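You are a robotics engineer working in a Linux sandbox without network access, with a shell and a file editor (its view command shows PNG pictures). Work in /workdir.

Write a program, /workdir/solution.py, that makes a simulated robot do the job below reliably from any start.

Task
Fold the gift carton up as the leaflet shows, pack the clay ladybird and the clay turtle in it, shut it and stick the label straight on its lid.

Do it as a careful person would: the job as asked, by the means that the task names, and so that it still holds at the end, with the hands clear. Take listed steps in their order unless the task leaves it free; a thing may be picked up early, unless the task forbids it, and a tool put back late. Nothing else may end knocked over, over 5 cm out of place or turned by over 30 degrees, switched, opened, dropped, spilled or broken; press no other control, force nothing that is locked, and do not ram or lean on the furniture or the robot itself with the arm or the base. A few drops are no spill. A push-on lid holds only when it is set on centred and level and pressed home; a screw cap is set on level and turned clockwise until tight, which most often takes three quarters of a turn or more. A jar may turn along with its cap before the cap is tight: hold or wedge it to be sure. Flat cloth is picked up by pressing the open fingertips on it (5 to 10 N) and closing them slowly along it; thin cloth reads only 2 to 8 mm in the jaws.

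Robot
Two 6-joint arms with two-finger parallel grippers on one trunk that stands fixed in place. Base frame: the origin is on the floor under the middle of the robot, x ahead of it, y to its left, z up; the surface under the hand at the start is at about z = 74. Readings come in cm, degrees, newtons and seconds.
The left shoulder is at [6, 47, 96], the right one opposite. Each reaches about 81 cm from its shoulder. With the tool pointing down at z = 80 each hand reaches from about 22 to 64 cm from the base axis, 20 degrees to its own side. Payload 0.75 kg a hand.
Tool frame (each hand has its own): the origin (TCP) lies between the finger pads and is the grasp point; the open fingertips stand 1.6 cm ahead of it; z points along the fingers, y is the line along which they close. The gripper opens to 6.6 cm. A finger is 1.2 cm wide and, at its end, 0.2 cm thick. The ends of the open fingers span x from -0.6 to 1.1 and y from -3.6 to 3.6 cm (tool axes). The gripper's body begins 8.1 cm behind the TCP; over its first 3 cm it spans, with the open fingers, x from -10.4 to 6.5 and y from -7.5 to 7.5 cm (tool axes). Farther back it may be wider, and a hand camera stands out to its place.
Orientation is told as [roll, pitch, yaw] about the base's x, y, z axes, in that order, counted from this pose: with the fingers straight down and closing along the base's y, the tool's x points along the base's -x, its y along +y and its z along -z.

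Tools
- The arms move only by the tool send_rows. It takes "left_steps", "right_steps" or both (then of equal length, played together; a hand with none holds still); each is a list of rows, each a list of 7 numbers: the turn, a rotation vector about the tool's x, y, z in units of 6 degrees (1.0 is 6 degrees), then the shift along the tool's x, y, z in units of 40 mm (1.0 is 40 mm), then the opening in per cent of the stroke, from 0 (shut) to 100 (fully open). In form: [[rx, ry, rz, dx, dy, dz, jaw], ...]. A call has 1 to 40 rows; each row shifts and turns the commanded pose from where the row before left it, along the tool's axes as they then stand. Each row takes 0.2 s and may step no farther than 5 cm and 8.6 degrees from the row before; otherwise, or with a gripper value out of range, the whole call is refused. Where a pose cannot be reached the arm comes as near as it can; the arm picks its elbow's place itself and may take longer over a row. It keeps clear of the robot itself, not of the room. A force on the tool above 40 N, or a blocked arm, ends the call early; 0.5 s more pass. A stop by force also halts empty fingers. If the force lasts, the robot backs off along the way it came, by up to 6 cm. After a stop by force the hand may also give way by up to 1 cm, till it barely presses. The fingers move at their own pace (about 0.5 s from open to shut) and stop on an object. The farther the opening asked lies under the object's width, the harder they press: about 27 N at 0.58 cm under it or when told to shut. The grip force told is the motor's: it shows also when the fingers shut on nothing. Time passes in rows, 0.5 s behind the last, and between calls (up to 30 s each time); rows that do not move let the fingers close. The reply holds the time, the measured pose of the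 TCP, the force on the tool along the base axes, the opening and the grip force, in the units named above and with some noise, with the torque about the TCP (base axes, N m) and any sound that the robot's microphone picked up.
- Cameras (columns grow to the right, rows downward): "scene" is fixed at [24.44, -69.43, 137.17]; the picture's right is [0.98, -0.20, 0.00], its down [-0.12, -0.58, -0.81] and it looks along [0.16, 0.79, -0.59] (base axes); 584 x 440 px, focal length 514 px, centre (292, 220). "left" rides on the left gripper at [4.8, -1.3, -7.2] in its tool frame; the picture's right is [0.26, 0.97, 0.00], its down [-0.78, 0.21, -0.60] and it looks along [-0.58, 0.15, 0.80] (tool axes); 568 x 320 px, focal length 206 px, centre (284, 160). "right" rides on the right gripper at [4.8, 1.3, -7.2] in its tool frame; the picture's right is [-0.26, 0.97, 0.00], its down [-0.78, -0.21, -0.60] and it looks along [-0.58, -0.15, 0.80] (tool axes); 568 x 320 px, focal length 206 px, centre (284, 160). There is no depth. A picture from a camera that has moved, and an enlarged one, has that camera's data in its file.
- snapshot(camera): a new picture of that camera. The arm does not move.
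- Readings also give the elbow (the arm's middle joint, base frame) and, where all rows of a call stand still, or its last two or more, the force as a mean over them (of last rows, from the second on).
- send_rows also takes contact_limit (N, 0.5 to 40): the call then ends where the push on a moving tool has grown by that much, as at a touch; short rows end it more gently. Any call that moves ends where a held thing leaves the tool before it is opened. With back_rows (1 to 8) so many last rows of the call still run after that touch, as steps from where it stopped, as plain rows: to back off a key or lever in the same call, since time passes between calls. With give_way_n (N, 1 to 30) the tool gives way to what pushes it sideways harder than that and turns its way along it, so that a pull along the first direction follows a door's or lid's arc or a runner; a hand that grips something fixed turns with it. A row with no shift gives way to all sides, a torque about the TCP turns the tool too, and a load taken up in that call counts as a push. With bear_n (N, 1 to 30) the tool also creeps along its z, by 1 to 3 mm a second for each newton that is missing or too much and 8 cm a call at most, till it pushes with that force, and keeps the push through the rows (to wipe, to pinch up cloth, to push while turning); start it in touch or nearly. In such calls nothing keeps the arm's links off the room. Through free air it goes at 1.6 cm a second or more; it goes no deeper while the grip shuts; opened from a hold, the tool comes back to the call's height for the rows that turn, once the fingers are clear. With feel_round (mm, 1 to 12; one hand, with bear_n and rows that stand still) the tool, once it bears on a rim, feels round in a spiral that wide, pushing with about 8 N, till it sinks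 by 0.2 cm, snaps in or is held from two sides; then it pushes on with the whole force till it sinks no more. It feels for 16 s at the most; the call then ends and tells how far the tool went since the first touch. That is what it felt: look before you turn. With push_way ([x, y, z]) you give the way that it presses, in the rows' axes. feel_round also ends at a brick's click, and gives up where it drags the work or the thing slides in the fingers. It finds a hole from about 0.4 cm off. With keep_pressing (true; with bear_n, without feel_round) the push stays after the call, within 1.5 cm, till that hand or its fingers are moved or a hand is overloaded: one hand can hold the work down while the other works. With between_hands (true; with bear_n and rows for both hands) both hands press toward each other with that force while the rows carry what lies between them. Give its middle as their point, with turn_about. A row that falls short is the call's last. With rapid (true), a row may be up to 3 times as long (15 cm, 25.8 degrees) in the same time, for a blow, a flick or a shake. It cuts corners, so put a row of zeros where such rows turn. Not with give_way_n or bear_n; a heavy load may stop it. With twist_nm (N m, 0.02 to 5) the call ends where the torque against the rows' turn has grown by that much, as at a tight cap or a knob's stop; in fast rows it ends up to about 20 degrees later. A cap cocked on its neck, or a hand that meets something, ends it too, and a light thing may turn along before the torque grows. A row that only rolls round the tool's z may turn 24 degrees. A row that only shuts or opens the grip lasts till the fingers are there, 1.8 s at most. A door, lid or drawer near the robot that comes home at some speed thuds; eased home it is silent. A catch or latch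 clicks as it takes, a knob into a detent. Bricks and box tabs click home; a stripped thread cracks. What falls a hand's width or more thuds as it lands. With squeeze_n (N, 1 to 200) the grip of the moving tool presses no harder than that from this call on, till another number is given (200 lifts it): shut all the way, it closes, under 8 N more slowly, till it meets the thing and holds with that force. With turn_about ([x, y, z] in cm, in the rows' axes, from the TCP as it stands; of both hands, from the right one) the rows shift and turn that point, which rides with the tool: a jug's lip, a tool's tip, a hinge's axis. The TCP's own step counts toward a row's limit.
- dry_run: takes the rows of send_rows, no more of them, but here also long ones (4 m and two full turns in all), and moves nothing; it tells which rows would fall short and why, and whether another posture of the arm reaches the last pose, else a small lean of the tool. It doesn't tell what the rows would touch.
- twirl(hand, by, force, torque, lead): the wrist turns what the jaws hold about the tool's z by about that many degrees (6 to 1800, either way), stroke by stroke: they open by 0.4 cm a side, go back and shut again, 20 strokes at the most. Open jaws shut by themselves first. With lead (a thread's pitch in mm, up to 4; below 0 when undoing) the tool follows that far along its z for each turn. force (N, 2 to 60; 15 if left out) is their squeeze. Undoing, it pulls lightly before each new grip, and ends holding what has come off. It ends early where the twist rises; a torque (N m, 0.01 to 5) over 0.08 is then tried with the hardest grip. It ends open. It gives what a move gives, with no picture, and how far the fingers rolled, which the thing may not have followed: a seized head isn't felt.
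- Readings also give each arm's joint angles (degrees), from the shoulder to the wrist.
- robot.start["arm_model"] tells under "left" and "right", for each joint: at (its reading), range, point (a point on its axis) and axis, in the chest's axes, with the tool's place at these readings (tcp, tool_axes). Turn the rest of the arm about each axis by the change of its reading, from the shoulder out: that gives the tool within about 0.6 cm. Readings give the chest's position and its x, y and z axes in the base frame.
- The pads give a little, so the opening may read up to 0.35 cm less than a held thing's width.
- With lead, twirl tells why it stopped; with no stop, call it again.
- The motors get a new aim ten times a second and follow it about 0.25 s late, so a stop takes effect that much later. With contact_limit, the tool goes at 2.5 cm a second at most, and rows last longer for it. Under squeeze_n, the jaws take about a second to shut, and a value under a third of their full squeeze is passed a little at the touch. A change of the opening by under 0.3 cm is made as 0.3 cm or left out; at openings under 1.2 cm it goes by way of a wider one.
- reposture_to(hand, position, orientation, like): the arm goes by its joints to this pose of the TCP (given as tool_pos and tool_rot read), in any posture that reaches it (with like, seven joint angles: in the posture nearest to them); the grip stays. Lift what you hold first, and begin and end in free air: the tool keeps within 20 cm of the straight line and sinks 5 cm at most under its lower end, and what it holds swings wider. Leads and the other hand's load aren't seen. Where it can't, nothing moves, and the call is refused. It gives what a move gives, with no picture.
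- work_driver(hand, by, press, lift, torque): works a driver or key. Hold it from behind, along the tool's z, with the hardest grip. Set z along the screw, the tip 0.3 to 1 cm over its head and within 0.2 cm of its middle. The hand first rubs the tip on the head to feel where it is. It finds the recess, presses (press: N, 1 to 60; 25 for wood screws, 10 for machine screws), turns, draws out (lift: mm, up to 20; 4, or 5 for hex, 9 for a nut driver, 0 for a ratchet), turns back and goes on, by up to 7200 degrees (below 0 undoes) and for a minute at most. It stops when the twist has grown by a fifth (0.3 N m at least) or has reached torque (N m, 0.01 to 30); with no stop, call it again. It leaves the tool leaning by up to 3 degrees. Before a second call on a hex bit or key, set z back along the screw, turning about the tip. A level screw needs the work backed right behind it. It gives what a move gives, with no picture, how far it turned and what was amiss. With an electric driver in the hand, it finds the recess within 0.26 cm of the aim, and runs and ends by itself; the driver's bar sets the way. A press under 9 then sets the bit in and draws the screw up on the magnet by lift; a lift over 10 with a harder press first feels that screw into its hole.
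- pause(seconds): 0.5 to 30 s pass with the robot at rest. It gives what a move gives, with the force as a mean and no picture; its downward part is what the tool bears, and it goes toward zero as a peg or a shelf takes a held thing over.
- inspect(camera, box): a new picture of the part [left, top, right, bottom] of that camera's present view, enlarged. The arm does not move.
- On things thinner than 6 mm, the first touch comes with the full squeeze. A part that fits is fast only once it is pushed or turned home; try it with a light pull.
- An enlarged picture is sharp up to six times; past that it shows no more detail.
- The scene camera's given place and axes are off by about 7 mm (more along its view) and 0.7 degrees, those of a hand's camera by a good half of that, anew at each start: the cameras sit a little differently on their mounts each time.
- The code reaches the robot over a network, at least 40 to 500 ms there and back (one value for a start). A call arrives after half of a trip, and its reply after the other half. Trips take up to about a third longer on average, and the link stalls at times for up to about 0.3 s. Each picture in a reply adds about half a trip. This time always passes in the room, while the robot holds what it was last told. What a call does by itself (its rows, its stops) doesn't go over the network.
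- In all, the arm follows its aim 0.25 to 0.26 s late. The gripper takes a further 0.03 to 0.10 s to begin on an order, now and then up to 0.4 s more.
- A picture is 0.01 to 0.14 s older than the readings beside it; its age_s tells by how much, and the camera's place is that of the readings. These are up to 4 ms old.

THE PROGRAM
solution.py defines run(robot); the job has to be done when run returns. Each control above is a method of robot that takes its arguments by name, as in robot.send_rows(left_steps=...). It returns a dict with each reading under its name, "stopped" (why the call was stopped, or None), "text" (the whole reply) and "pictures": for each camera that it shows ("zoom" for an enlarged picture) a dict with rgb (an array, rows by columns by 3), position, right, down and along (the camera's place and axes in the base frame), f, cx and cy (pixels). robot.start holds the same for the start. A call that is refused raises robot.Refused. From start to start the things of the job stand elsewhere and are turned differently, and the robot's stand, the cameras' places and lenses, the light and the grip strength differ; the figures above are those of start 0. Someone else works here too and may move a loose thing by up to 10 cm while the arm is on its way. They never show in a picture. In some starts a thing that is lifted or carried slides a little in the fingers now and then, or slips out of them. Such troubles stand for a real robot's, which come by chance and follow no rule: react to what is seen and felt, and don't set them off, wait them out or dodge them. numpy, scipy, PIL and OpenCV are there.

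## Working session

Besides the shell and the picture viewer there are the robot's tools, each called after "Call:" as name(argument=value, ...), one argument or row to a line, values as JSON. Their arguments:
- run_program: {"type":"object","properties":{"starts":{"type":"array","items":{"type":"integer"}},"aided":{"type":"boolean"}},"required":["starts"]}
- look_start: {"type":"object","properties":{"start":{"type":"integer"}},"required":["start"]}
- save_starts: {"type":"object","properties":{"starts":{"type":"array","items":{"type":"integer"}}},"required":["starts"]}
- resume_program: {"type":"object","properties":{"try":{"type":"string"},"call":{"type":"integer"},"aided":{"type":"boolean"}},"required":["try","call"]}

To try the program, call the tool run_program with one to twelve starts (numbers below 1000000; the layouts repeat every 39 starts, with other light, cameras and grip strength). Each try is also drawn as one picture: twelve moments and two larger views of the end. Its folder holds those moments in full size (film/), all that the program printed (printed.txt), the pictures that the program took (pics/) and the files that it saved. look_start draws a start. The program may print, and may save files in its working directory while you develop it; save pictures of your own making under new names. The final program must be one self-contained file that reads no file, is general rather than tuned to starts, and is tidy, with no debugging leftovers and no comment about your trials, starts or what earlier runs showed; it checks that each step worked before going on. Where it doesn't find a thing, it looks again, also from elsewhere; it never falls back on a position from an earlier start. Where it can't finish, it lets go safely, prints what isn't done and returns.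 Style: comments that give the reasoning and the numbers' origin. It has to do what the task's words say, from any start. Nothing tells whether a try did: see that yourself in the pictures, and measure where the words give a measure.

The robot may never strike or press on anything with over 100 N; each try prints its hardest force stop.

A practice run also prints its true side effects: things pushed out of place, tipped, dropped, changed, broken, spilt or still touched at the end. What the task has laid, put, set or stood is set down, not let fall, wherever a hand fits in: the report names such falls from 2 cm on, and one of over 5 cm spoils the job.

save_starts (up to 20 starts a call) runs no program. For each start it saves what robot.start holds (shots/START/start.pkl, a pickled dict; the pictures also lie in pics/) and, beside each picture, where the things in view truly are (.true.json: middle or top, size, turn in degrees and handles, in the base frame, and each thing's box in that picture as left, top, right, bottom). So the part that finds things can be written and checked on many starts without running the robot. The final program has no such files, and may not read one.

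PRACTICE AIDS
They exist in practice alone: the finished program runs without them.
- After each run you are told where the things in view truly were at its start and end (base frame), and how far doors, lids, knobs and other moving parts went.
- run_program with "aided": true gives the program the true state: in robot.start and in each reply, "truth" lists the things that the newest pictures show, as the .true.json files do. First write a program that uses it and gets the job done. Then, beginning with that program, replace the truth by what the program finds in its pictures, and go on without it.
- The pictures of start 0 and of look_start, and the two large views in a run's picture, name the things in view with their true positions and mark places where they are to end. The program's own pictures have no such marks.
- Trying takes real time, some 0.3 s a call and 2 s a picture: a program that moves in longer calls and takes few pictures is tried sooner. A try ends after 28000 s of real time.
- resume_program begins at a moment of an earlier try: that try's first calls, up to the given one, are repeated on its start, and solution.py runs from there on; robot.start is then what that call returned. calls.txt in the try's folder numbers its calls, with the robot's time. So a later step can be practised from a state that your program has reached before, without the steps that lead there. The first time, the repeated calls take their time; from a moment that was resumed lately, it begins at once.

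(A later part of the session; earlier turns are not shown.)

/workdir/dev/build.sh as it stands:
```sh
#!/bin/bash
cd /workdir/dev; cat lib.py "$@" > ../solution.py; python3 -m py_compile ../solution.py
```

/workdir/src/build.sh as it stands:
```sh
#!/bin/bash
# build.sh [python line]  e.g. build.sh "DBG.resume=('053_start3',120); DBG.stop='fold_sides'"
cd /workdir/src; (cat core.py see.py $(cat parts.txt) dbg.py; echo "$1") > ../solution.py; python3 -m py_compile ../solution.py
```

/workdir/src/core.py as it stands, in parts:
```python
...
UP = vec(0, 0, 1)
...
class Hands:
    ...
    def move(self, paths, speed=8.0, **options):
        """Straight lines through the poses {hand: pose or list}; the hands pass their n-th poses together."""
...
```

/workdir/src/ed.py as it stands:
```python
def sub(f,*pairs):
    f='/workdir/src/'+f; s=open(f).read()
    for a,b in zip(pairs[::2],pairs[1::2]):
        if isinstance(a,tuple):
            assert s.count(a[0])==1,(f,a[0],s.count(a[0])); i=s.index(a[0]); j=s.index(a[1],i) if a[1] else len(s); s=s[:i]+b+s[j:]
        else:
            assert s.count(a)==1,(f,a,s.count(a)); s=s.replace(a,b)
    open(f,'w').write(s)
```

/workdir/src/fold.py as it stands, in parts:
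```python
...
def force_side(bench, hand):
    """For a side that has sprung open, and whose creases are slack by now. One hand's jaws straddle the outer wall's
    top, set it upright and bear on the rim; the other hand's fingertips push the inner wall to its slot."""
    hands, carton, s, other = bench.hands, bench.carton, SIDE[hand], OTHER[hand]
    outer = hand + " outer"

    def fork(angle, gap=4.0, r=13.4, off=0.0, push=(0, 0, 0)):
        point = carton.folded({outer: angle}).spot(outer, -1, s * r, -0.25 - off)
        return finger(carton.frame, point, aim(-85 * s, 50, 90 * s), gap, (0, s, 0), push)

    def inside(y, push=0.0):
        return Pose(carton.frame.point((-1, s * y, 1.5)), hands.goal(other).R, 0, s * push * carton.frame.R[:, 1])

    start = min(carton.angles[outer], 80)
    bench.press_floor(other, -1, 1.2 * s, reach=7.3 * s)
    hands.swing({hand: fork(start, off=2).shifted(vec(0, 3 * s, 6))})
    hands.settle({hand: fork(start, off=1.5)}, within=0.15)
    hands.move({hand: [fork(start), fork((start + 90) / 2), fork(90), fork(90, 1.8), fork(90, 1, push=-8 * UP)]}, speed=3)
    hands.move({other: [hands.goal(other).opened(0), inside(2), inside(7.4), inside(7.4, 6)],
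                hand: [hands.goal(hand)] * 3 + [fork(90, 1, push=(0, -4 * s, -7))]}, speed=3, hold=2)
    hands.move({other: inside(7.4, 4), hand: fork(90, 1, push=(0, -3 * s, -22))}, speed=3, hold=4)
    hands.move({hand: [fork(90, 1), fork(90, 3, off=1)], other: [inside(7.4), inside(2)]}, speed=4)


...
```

```bash
cd /workdir/src; cat lid.py dbg.py
```

```text
# ---------------------------------------------------------------------------------------------
# Step 6: the lid's tuck flap and wings
# ---------------------------------------------------------------------------------------------

def anchor_grip(carton, hand, gap=0.0, out=0.0, push=0.0):
    """On a double wall, leaning far towards the robot to leave the lid to the other hand."""
    back = vec(-sin(44), 0, cos(44))
    return carton.frame.pose(vec(0.6, 7.97 * SIDE[hand], 4.1) + out * back, tool(back, (-1, 0, 0)), gap, -push * UP)


def anchor(bench, hand):
    grip = partial(anchor_grip, bench.survey(["lid"]), hand)
    bench.hands.swing({hand: grip(STROKE, 6).shifted(vec(0, 7 * SIDE[hand], 2))})
    bench.glance(hand)
    bench.take_hold(hand, grip, 0.5)
    bench.hands.move({hand: grip(push=12)})


def weigh_anchor(bench, hand):
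    grip = partial(anchor_grip, bench.carton, hand)
    bench.hands.move({hand: [grip(), grip(2.5), grip(2.5, 5), grip(2.5, 6).shifted(vec(0, 9 * SIDE[hand], 2))]})


def bend_tuck(bench):
    """Only half way: the flap's spring against the front wall is all that will keep the lid shut."""
    hands, carton = bench.hands, bench.carton

    def held(angle, gap=0.0, out=0.0):
        bent = carton.folded({"tuck": angle})
        up = bent.place("tuck")[0][:, 0]
        back = cos(10) * vec(0, 1, 0) + sin(10) * up
        return carton.frame.pose(bent.spot("tuck", 24.3, 4.8) + out * back, tool(back, up), gap)

    hands.swing({"left": held(0, 6, 9)})
    hands.move({"left": held(0, 6)})
    require(hands.jaws("left", 0) > ONE_CARD, "the jaws missed the tuck flap")
    hands.move({"left": [held(angle) for angle in (20, 40, 60, 80, 95, 106)]}, speed=5)
    hands.move({"left": [held(90), held(70), held(52), held(52, 3), held(52, 3, 10)]}, speed=6)
    bench.fold({"tuck": 52})


def bend_wing(bench, hand):
    """The lid's hinge is no stiffer than the wing's crease: so first in a grip, then swept and pinched like an ear."""
    hands, carton = bench.hands, bench.carton
    s, wing = SIDE[hand], hand + " wing"

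    def held(angle, gap=0.0, out=0.0):
        # Flat while the hand passes the forearm's line, steeper where it comes over the other hand.
        R = aim(-s * (90 - angle), np.interp(angle, (55, 92), (68, 52)))
        return carton.frame.pose(carton.folded({wing: angle}).spot(wing, 16.2, s * 10.4) - out * R[:, 2], R, gap)

    def at(angle, gap=0.0, off=-0.2, out=0.0):
        point = carton.folded({wing: angle}).spot(wing, 15.8, s * 10.5, off) + vec(0, s * out, 0)
        return finger(carton.frame, point, aim(-90 * s, 60), gap, (-1, 0, 0))

    def pinch(gap, y):
        return finger(carton.frame, carton.spot("lid", 15.8, s * y, -0.15), aim(-90 * s, 60), gap, (1, 0, 0))

    hands.swing({hand: held(0, 5, 6)}, cocked=[hand])
    if carton.angles[wing] < 25:
        hands.move({hand: held(0, 5)})
        require(hands.jaws(hand, 0) > ONE_CARD, f"the jaws missed the {wing}")
        hands.move({hand: [held(angle) for angle in (20, 40, 60, 75, 92)]}, speed=5)
        hands.move({hand: [held(70), held(48), held(48, 2.5), held(48, 2.5, 4.5)]})
        bench.fold({wing: 48})
    hands.move({hand: [at(20, out=4), at(20), at(55, 0.5, 0), at(75, 3), at(90, 5.5), at(110, 5.5), at(130, 5)]}, speed=5)
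    hands.move({hand: [pinch(2.8, 4.6), pinch(0.9, 4.2)]}, speed=3)
    if crease_flat(bench, hand):
        bench.fold({wing: 100})
    hands.move({hand: [at(130, 5), at(100, 5.5, -0.4), at(95, 5.5, -0.4, 8)]}, speed=6)


def bend_flaps(bench, hand):
    other, wing = OTHER[hand], hand + " wing"
    anchor(bench, other)
    if hand == "left" and bench.carton.angles["tuck"] < 25:
        bend_tuck(bench)
    for _ in range(2):
        if bench.carton.angles[wing] < 90:
            bend_wing(bench, hand)
    if hand == "right":
        # The last chance to move the box by a wall, to where the lid is shut and the label goes on.
        there = Carton(label_place(bench), bench.carton.angles)
        bench.hands.move({"right": bench.hands.goal("right").shifted(vec(0, -4, 6))})
        bench.hands.move({"left": [anchor_grip(bench.carton, "left"), anchor_grip(there, "left")]}, speed=4)
        bench.carton = there
    weigh_anchor(bench, other)
    angles = bench.survey(["lid", "tuck"]).angles
    require(angles["tuck"] >= 25 and angles[wing] >= 90, "a flap of the lid is not bent")


# ---------------------------------------------------------------------------------------------
# Step 7: shutting the lid
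# ---------------------------------------------------------------------------------------------

def shut_lid(bench):
    """The open jaws straddle the fold between lid and tuck flap and take it down. Its two sides' pushes add up to
    one straight down, so the box needs no holding. From 106 degrees on, the flap gets in behind the front wall."""
    hands, carton = bench.hands, bench.survey(["lid", "tuck"])
    frame = carton.frame

    def on_tuck(lid, tuck, off=0.0, gap=4.0):
        point = carton.folded({"lid": lid, "tuck": tuck}).spot("tuck", 23.5, 0, -0.15 - off)
        return finger(frame, point, rot_y(25) @ aim(-90, 35), gap, (-1, 0, 0))

    def straddle(lid, tuck, down_tuck, down_lid):
        bent = carton.folded({"lid": lid, "tuck": tuck})
        front, rear = bent.spot("tuck", 20.3 + down_tuck, 0, -0.15), bent.spot("lid", 20.3 - down_lid, 0, -0.15)
        span = rear - front
        R = rot_y(-atan2(span[2], span[0])) @ aim(-90, np.interp(lid, (0, 60), (35, 18)))
        return frame.pose((front + rear) / 2, R, np.linalg.norm(span))

    def on_lid(lid, push=0.0, off=0.0):
        point = carton.folded({"lid": lid, "tuck": 180 - lid}).spot("lid", 15.5, 0, -0.2 - off)
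        return finger(frame, point, rot_y(np.interp(lid, (72, 90), (-12, 0))) @ aim(-90, 15), STROKE, (1, 0, 0), -push * UP)

    hands.swing({"left": on_tuck(0, 52, 4).shifted(vec(0, 12, 0))})
    hands.settle({"left": on_tuck(0, 52, 4)})
    bench.glance("right")
    hands.move({"left": [on_tuck(0, 52), on_tuck(5, 70), on_tuck(15, 82, gap=5.2), straddle(25, 94, 3.2, 4.8)]}, speed=3)
    boost = np.zeros(3)  # what the soft arm gives under the creases' push
    for lid, tuck, *grip in ((34, 97, 3.2, 5.2), (43, 103, 3.2, 5.5), (48, 114, 3.2, 5.7), (52, 118, 3.2, 5.8),
                             (62, 118, 3.1, 5.8), (71, 114, 2.9, 5.5), (77, 106, 2.2, 5.5)):
        boost = np.clip(0.3 * boost - 0.7 * hands.lag("left"), -1, 1)
        hands.move({"left": straddle(lid, tuck, *grip).shifted(boost)}, speed=3, hold=1)
        if lid < 50:
            frame = Sight([hands.look("right")]).placed(Carton(frame, carton.angles).folded({"lid": lid, "tuck": tuck}), 0.3).frame
    hands.move({"left": on_lid(78, 4)}, speed=4)
    hands.move({"left": [on_lid(90, 4), on_lid(90, 16)]}, speed=3, hold=3)
    hands.move({"left": [on_lid(90), on_lid(90, off=8)]}, speed=4)
    bench.fold({"lid": 91, "tuck": 89})
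    require(bench.survey(["lid"]).angles["lid"] > 84, "the lid did not stay shut")
    bench.fold({"lid": 91.5})


# ---------------------------------------------------------------------------------------------
# Step 8: the label
# ---------------------------------------------------------------------------------------------

FEEDER_TOP = 7.5
LID_TOP = 6.0
LABEL_ON_LID = vec(0, -2.0, LID_TOP)  # as the leaflet's view from above has it: upright, 2 cm right of the middle
PINCH_BEHIND = 2.4  # the label is pinched this far behind its middle, where it overhangs the feeder


def label_place(bench):
    """Far enough out, and turned to the right arm, for the hand that brings the label to clear the stand."""
    return Frame(39, np.clip(bench.place.y, 5, 12.5), 10)


def label_tool(pitch):
    """Jaws above and below a label that slopes down so much; the hand comes from 55 degrees to the right."""
    return rot_y(pitch) @ tool((-cos(55), -sin(55), 0), (-sin(55), cos(55), 0))


def seek_label(bench):
    """The label's place on its feeder, from close above."""
    top = Frame(42, -25, 0, lift=FEEDER_TOP)

    def found_in(camera):
        found = find_label(camera, top, (22, 32))
        return None if found is None else Frame(*top.point((*found[:2], 0))[:2], found[2], lift=FEEDER_TOP)

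    for x, y in ((43, -27), (43, -40), (43, -15), (52, -30), (33, -30)):
        clue = found_in(bench.view_of("right", vec(x, y, BOARD + FEEDER_TOP), 28))
        label = clue and found_in(bench.view_of("right", clue.origin, 19))
        if label:
            return label
    raise Failed("the label was not found on its feeder")


def peel_label(bench):
    hands, label = bench.hands, seek_label(bench)

    def pinch(pitch, x=-PINCH_BEHIND, z=0.0, gap=0.0):
        return label.pose((x, 0, z), label_tool(pitch), gap)

    hands.swing({"right": pinch(30, -6, 6, 3)}, cocked=["right"])
    hands.settle({"right": pinch(24, -5, 0.3, 3)})
    hands.move({"right": [pinch(20, z=0.2, gap=3), pinch(20, gap=1)]}, speed=3)
    hands.jaws("right", 0)
    # Up in an arc round the far end, which peels the glue instead of shearing it.
    arm = LABEL[0, 0] + PINCH_BEHIND
    hands.move({"right": [pinch(max(angle, 20), LABEL[0, 0] - arm * cos(angle), arm * sin(angle)) for angle in (10, 25, 40)]
                + [pinch(35, -1, 7)]}, speed=2.5)


def stick_label(bench):
    hands = bench.hands
    frame = bench.survey().frame
    if np.any(abs(frame.numbers - label_place(bench).numbers)[:3] > (2.5, 4, 9)):
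        frame = drag(bench, LID_TOP, label_place(bench)).frame

    def view():
        return frame.pose((3, 0, 19), aim(-100, 15), STROKE)

    def dab(x, y=0.0, up=0.0, push=0.0):
        return frame.pose(LABEL_ON_LID + (x, y, up), aim(-100, 30), 0, -push * UP)

    peel_label(bench)
    hands.swing({"left": view()})
    bench.glance("left")
    slip = np.zeros(3)  # the label's (x, y, yaw) in the jaws, from where it was pinched

    def bring(pitch, x, up, gap=0.0, out=0.0):
        pinched = rot_z(-slip[2]) @ vec(-PINCH_BEHIND - slip[0], -slip[1], 0) + vec(PINCH_BEHIND - out, 0, 0)
        R = rot_y(pitch) @ rot_z(-slip[2]) @ label_tool(0)
        return finger(frame, LABEL_ON_LID + (x, 0, up) + rot_y(pitch) @ pinched, R, gap, -UP)

    hands.settle({"right": [bring(30, -1.7, 7).shifted(vec(0, -10, 0)), bring(28, -1.7, 4.3)]})
    # The free label droops by 5 degrees.
    plane = Frame(frame.x, frame.y, frame.yaw, 28 + 5)
    plane.origin = hands.pose("right").p + plane.R @ vec(PINCH_BEHIND, 0, 0)
    seen = find_label(hands.look("left"), plane, (8, 8))
    require(seen is not None, "the label is not in the jaws")
    slip[:] = np.where(abs(seen) > (0.3, 0.3, 1.5), seen, 0)
    # Far end first; the left fingertip holds that while the lower finger slides off the glue.
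    hands.move({"right": [bring(28, -1.7, 4.3), bring(26, -1.7, 2.5), bring(26, -2.1, 1.2)]}, speed=2)
    hands.move({"left": [dab(2.7, up=2.5), dab(2.7, up=0.2), dab(2.7, push=5)]}, speed=5)
    hands.move({"right": [bring(26, -2.1, 1.2, 1.2), bring(26, -2.1, 1.2, 1.2, 2.5)]}, speed=2)
    hands.move({"right": bring(30, -2.1, 4, 3, 3).shifted(vec(0, -5, 0))})
    for x, y in ((2.5, 0), (0, 0), (-2.5, 0), (-2.9, 1.6), (-2.9, -1.6), (0, -1.6), (0, 1.6), (2.9, 1.6), (2.9, -1.6)):
        hands.move({"left": [hands.goal("left").shifted(1.2 * UP), dab(x, y, 1.2), dab(x, y, 0.1), dab(x, y, push=9)]}, speed=4, hold=3)
    hands.move({"left": [hands.goal("left").shifted(2 * UP), view()]}, hold=2)
    bench.done.add("label")


def check_label(bench):
    bench.back_off()
    carton = bench.survey(["lid"])
    frame = carton.frame
    bench.hands.swing({"left": frame.pose((1, 0, 19), aim(-100, 15), STROKE)})
    lid = Frame(frame.x, frame.y, frame.yaw, -2.5)
    lid.origin = frame.point(LABEL_ON_LID)
    seen = find_label(bench.hands.look("left"), lid, (10, 10))
    if carton.angles["lid"] < 84 or seen is None or np.any(abs(seen) > (1, 2, 5)):
        raise Failed("the label is not straight on a shut lid")


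# ---------------------------------------------------------------------------------------------
# The job
# ---------------------------------------------------------------------------------------------

def take_stock(bench):
    frame = calibrate(bench.hands)
    bench.carton = Carton(frame)
    # 35.5 cm out, the hands fit between carton and stand; within these y both arms reach across it.
    bench.place = Frame(35.5, np.interp(frame.y, (-1.5, 11.5, 15.5), (0, 13, 14.5)), 0)
    bench.survey()
    for name in ANIMALS:
        seek_animal(bench, name)


STEPS = [
    ("find the things", take_stock),
    ("move the ladybird out of the way", clear_the_way, "ladybird"),
    ("move the turtle out of the way", clear_the_way, "turtle"),
    ("fold up the front and back wall", fold_walls),
    ("fold in the left ears", fold_ears, "left"),
    ("fold in the right ears", fold_ears, "right"),
    ("fold the right side wall", fold_side, "right"),
    ("fold the left side wall", fold_side, "left"),
    ("pack the ladybird", pack, "ladybird"),
    ("pack the turtle", pack, "turtle"),
    ("bend the tuck flap and the left wing", bend_flaps, "left"),
    ("bend the right wing", bend_flaps, "right"),
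    ("shut the lid", shut_lid),
    ("stick the label on", stick_label),
    ("see that the label is straight", check_label)]


def run(robot):
    bench = Bench(robot)
    for index, (_, step, *arguments) in enumerate(STEPS):
        try:
            bench.attempt(step, *arguments)
        except Failed as failure:
            bench.back_off()
            print(f"Stopped: {failure}. Not done: {', '.join(text for text, *_ in STEPS[index:])}.")
            return
    print("Done.")

import pickle, os, time, copy, sys
NAMES={'front':'front wall','back':'back wall','lid':'lid','tuck':'tuck flap'}
for _s in HANDS: NAMES.update({_s+' front ear':_s+' front ear',_s+' back ear':_s+' back ear',_s+' wing':_s+' lid wing',_s+' outer':_s+' outer wall',_s+' rim':_s+' wall top',_s+' inner':_s+' inner wall'})
def _ab(k): return ''.join(w[0] for w in k.split()) if ' ' in k else k
def _f(v,k=1): return ' '.join('%.*f'%(k,x) for x in v)
def plain(o):
    if type(o).__name__ in('Arm','Pose','Frame','Carton','Camera','Hands','Bench'):
        return {'__c':type(o).__name__,**{k:plain(v) for k,v in o.__dict__.items() if k not in('robot','reply','sight')}}
    if isinstance(o,dict): return {k:plain(v) for k,v in o.items()}
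    if isinstance(o,(list,tuple)): return type(o)(plain(v) for v in o)
    if isinstance(o,np.ndarray) and o.ndim==3 and o.size>1e4: return cv2.imencode('.png',np.clip(o+.5,0,255).astype(np.uint8))[1].tobytes()
    return o
def rich(o):
    if isinstance(o,dict) and '__c' in o:
        c=globals()[o['__c']]; x=c.__new__(c); x.__dict__.update({k:rich(v) for k,v in o.items() if k!='__c'}); return x
    if isinstance(o,dict): return {k:rich(v) for k,v in o.items()}
    if isinstance(o,(list,tuple)): return type(o)(rich(v) for v in o)
    if isinstance(o,bytes): return cv2.imdecode(np.frombuffer(o,np.uint8),1).astype(np.float32)
    return o
def true_place(now):
    c=now.get('gift carton')
    ys=[atan2(v['axis'][1],v['axis'][0]) for k,v in now.items() if k in('front wall','back wall','left outer wall','right outer wall') and 'axis' in v]
    if c: return vec(*c['centre'],(c['yaw']+135)%90-45 if 'yaw' in c else np.mean([(y+45)%90-45 for y in ys]),c.get('tilt',0))
class Dbg:
    def __init__(s): s.n=0; s.truth={}; s.now={}; s.f=None; s.last={}; s.resume=None; s.stop=None; s.bench=None; s.exp=None
    def log(s,*a):
        if s.f is None: s.f=open('log.txt','w')
        print(s.n,*[_f(np.ravel(x),2) if isinstance(x,(np.ndarray,float,np.floating)) else x for x in a],file=s.f,flush=True)
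    def where(s):
        f=sys._getframe(1); out=[]
        while f and len(out)<1:
            n=f.f_code.co_name
            if n[0] not in'_<' and n not in('play','move','swing','turn_joints','jaws','settle','call','look','where','state','require','take_hold'): out.append('%s+%d'%(n,f.f_lineno-f.f_code.co_firstlineno))
            f=f.f_back
        return '<'.join(out)
    def note(s,kind,r):
        s.now={t['name'].replace('gift carton ',''):t for t in r.get('truth',[])}; s.truth.update(s.now)
        if kind not in('snapshot','inspect','start'):
            e=[l for l in r['text'].split('\n') if not l.startswith(('left_','right_','clock','chest','left joints','right joints','stops so far'))]
            if e: s.log('!!',' / '.join(e)[:230])
        if kind!='start':
            for c in r.get('pictures',{}).values(): cv2.imwrite('my/%03d.jpg'%s.n,c['rgb'][:,:,::-1])
    def state(s,H,hs):
        F=s.bench.carton.frame if s.bench and s.bench.carton else Frame(0,0,0)
        A={_ab(k):t['now'] for k,t in sorted(s.now.items()) if 'now' in t}
        ch={k:v for k,v in A.items() if abs(v-s.last.get(k,0))>1.5}; s.last.update(ch)
        t=' '.join('%s=%.0f'%kv for kv in ch.items()); c=true_place(s.now)
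        if c is not None and np.any(abs(c-s.last.get('C',0))>(.15,.15,.15,1,1)): s.last['C']=c; t+=' C[%s]'%_f(c)
        s.log(s.where(),*['%s[%s|%s|g%.2f]'%(h[0],_f(F.local(H.pose(h).p)),_f(H.lag(h)),H.reply[h+'_finger_gap']) for h in hs],t)
    def save(s,kind,**d): pickle.dump(plain(dict(d,truth=s.now,alltruth=s.truth,n=s.n,where=s.where())),open('my/%s_%03d.pkl'%(kind,s.n),'wb'))
DBG=Dbg()
def hook():
    os.makedirs('my',exist_ok=True)
    def wrap(c,name):
        def deco(f):
            o=getattr(c,name) if not isinstance(c,dict) else c[name]
            def _w(*a,**k): return f(o,*a,**k)
            c.__setitem__(name,_w) if isinstance(c,dict) else setattr(c,name,_w)
        return deco
    G=globals()
    @wrap(Hands,'call')
    def _(o,H,control,**kw):
        DBG.n+=1
        try: r=o(H,control,**kw)
        except H.robot.Refused as e: DBG.log('!! REFUSED',control,str(e)[:200]); raise
        DBG.note(control,r); return r
    @wrap(Hands,'play')
    def _(o,H,ways,*a,**k):
        try: o(H,ways,*a,**k)
        finally: DBG.state(H,list(ways))
    @wrap(Hands,'jaws')
    def _(o,H,h,*a,**k):
        r=o(H,h,*a,**k); DBG.state(H,[h]); return r
    def _up(s,*a): Exception.__init__(s,*a); DBG.log('##',type(s).__name__,DBG.where(),str(a[0])[:200])
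    Upset.__init__=Failed.__init__=_up
    @wrap(Sight,'carton')
    def _(o,S,guess,loose=(),*a,**k):
        t=time.process_time(); K=o(S,guess,loose,*a,**k); c=true_place(DBG.now)
        DBG.log('>> fit %.1fs'%(time.process_time()-t),_f(K.frame.numbers[:3]),'moved',_f((K.frame.numbers-guess.frame.numbers)[:3]),'' if c is None else 'err '+_f(K.frame.numbers[:3]-c[[0,1,3]],2),'mis %.3f'%S.misfit(K),
                *['%s %.0f/%.0f'%(_ab(n),K.angles[n],DBG.truth.get(NAMES[n],{}).get('now',-99)) for n in loose])
        DBG.save('fit',cameras=S.cameras,guess=guess,loose=list(loose),found=K); return K
    @wrap(G,'find_animal')
    def _(o,c,name,*a):
        r=o(c,name,*a); t=DBG.truth.get('clay '+name)
        DBG.log('>>',name,r[0] and _f(r[0].numbers[:3]),r[1],t and 'true '+_f([*t['centre'],t.get('yaw',0)])); DBG.save('animal',camera=c,name=name); return r
    @wrap(G,'find_label')
    def _(o,c,plane,reach):
        r=o(c,plane,reach); t=DBG.truth.get('label'); DBG.log('>> label',r,t and 'true '+_f([*plane.local(vec(*t['centre'])),t.get('yaw',0)+90-plane.yaw],2)); DBG.save('label',camera=c,plane=plane,reach=reach); return r
    @wrap(Bench,'attempt')
    def _(o,B,step,*a):
        DBG.bench=B; name=' '.join((step.__name__,)+a); DBG.log('== STEP',name,'t=%.0f'%B.hands.reply['clock'],time.strftime('%T')); DBG.save('state',bench=B,step=name)
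        if name==DBG.stop: raise Failed('debug stop')
        return o(B,step,*a)
    if DBG.resume:
        if isinstance(DBG.resume[1],str):
            run=DBG.resume[0]+'_start'+re.search(r'start(\d+)',os.getcwd())[1]
            DBG.resume=run,int(re.search(r'(\d+) == STEP '+DBG.resume[1],open('/workdir/runs/%s/log.txt'%run).read())[1])
        d=rich(pickle.load(open('/workdir/runs/%s/my/state_%03d.pkl'%DBG.resume,'rb'))); DBG.n=d['n']; DBG.truth=d['alltruth']
        if not DBG.exp: STEPS[:]=STEPS[[' '.join((s[1].__name__,)+s[2:]) for s in STEPS].index(d['step']):]
        def _init(B,robot):
            B.__dict__.update(d['bench'].__dict__); B.hands.robot=robot; B.hands.reply=robot.start; B.sight=None,None
            if DBG.exp:
                STEPS[:]=[('exp',DBG.exp)]
                for h,a in B.hands.arms.items():
                    a.stay(robot.start); a.gap=0 if robot.start[h+'_finger_force']>2 else robot.start[h+'_finger_gap']
                B.hands.pin_commands()
        Bench.__init__=_init
_run=run
def run(robot):
    hook(); DBG.note('start',robot.start); _run(robot); DBG.log('== END t=%.0f'%DBG.bench.hands.reply['clock'],time.strftime('%T'))
```

```bash
cd /workdir/src; nproc; PYTHONPATH=.:$PYTHONPATH python3 - <<'E'
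from ed import sub
sub('fold.py',"""    hands.move({hand: [fork(90, 1), fork(90, 3, off=1)], other: [inside(7.4), inside(2)]}, speed=4)
""","""    hands.move({hand: [fork(90, 1, push=-8 * UP), fork(90, 1), fork(90, 3, off=1)], other: [inside(6.5), inside(2)]}, speed=4)
""")
E
./build.sh; cat animals.py
```

```text
2


# ---------------------------------------------------------------------------------------------
# The animals
# ---------------------------------------------------------------------------------------------

# Balls (middle from the fingertips, radius) round the ends of the gripper's rail, its camera and the bracket opposite.
HAND_BALLS = [((0, 6, -10.6), 3.0), ((0, -6, -10.6), 3.0), ((4.7, 0, -9.8), 2.5), ((-9, 0, -13), 3.5)]
SEAT = 2.6  # the animals sit side by side, this far from the middle of the floor


def seek_animal(bench, name):
    """Looks from close above, first where the animal was last seen or the scene camera sees it, then all over."""
    def clues():
        yield bench.animals.get(name)
        yield find_animal(bench.hands.look("scene"), name)[0]
        for x, y in ((45, 28), (33, 33), (45, 42), (33, 50), (50, 14), (35, 12)):
            yield find_animal(bench.view_of("left", vec(x, y, BOARD), 34), name)[0]

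    for clue in clues():
        for _ in range(2):
            if clue:
                clue, whole = find_animal(bench.view_of("left", clue.origin, 24), name)
                if whole:
                    bench.animals[name] = clue
                    return clue
    raise Failed(f"the {name} was not found")


def room_for_hand(bench, pose):
    """How near the gripper's body comes to the carton, or to the 3 cm that the robot keeps from its stand."""
    card = np.concatenate([np.linspace(solid, np.roll(solid, 1, 0), 5).reshape(-1, 3) for solid in bench.carton.solids()])
    card = bench.carton.frame.point(card)
    room = []
    for middle, radius in HAND_BALLS:
        p = pose.p + pose.R @ middle
        room += [np.hypot(max(p[0] - STAND_FACE, 0), max(p[2] - STAND_TOP, 0)) - radius - 3,
                 np.linalg.norm(card - p, axis=1).min() - radius]
    return min(room)


def animal_grip(bench, name):
    """The (yaw, lean) nearest to square across the animal at which the arm reaches and the hand has room."""
    animal, arm = bench.animals[name], bench.hands.arms["left"]
    other = next(place for key, place in bench.animals.items() if key != name)

    def cost(choice):
        turn, lean = choice
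        pose = Pose(animal.point((0, 0, 0.4)), upright(animal.yaw + turn, lean))
        if not (arm.reaches(pose, False) and arm.reaches(pose.shifted(7 * UP), False)):
            return 1e6
        beside = min(np.linalg.norm(pose.p + s * 3.5 * pose.R[:, 1] - other.origin) for s in (1, -1)) - 3.2
        return abs((turn + 90) % 180 - 90) + 1.5 * abs(lean - 18) + 0.05 * abs((animal.yaw + turn + 180) % 360 - 180) \
            - 40 * min(room_for_hand(bench, pose), 0) - 40 * min(beside, 0)

    turn, lean = min(((half + skew, lean) for half in (0, 180) for skew in range(-45, 46, 15)
                      for lean in (18, 8, 28, 0, 36)), key=cost)
    return animal.yaw + turn, lean


def pick_up(bench, name):
    """Takes an animal with 5 N, for clay; returns its width in the jaws."""
    hands = bench.hands
    animal = seek_animal(bench, name)
    R = upright(*animal_grip(bench, name))
    hands.swing({"left": Pose(animal.point((0, 0, 7.4)), R, STROKE)})
    closer, _ = find_animal(hands.look("left"), name)
    bench.animals[name] = closer or animal
    require(closer and np.linalg.norm(closer.origin - animal.origin) < 1.2, f"the {name} was moved")
    grip = Pose(closer.point((0, 0, 0.4)), R, STROKE)
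    hands.settle({"left": grip.shifted(3 * UP)})
    hands.move({"left": grip}, speed=5)
    width = hands.jaws("left", 0, squeeze=5)
    require(width > 2.5, f"the jaws missed the {name}")
    hands.arms["left"].rest = grip.opened(0)
    hands.move({"left": grip.opened(0).shifted(3 * UP)})
    return width


def set_down(bench, name, pose, width):
    hands = bench.hands
    hands.move({"left": pose}, speed=4)
    require(hands.pose("left").gap > 2, f"the {name} slipped out")
    hands.arms["left"].rest = None
    hands.jaws("left", min(width + 0.9, STROKE))
    hands.move({"left": hands.goal("left").shifted(5 * UP)})


def in_the_way(bench, point):
    """Under the left flap at the working place, or where the left hand's body sweeps low beside it."""
    x, y, _ = bench.place.local(point)
    return -12 < x < 8.5 and y < 31 or -14 < x < 13 and y < 25


def clear_the_way(bench, name):
    if not in_the_way(bench, bench.animals[name].origin):
        return
    other = next(place for key, place in bench.animals.items() if key != name)
    width = pick_up(bench, name)
    arm = bench.hands.arms["left"]
    spots = [Pose(bench.place.point((x, y, 0.5)), rot_z(turn) @ arm.goal.R)
             for turn in (0, 30, -30, 60, -60) for x, y in ((15, 28), (13, 35), (20, 22), (5, 36))]
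    there = max(spots, key=lambda spot: min(np.linalg.norm(spot.p - other.origin), 9) + 9 * arm.reaches(spot))
    bench.hands.swing({"left": there.shifted(3 * UP)}, speed=12)
    set_down(bench, name, there, width)
    bench.animals[name] = Frame(*there.p[:2], 0)
    bench.hands.move({"left": there.shifted(10 * UP).opened(STROKE)})


def pack(bench, name):
    hands = bench.hands
    frame = bench.survey(["lid"]).frame
    y = SEAT if bench.done & set(ANIMALS) else -SEAT
    width = pick_up(bench, name)
    # Low as far as the box, so that a slip is no fall to speak of, then just over its 6.2 cm wall.
    R = upright(0)
    aside = 25 - frame.local(hands.goal("left").p)[1]
    if aside > 0:  # the hand's body would hit the lid as it turns
        hands.move({"left": hands.goal("left").shifted(aside * frame.R[:, 1])})
    hands.swing({"left": frame.pose((3, 25, 3.5), R)}, speed=12)
    hands.move({"left": [frame.pose((-1, 14, 7.6), R), frame.pose((-1, y, 7.6), R), frame.pose((0.2, y, 4.5), R)]}, speed=10)
    set_down(bench, name, frame.pose((0.3, y, 0.7), R), width)
    hands.move({"left": frame.pose((-1.5, y, 10), R, STROKE)}, hold=2)
    animal, _ = find_animal(hands.look("left"), name)
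    hands.move({"left": frame.pose((-2, 18, 11), R, STROKE)}, speed=14)
    require(animal and np.linalg.norm(frame.local(animal.origin) - (0.3, y, 0)) < 2, f"the {name} is not in its place")
    bench.animals[name] = animal
    bench.done.add(name)
```

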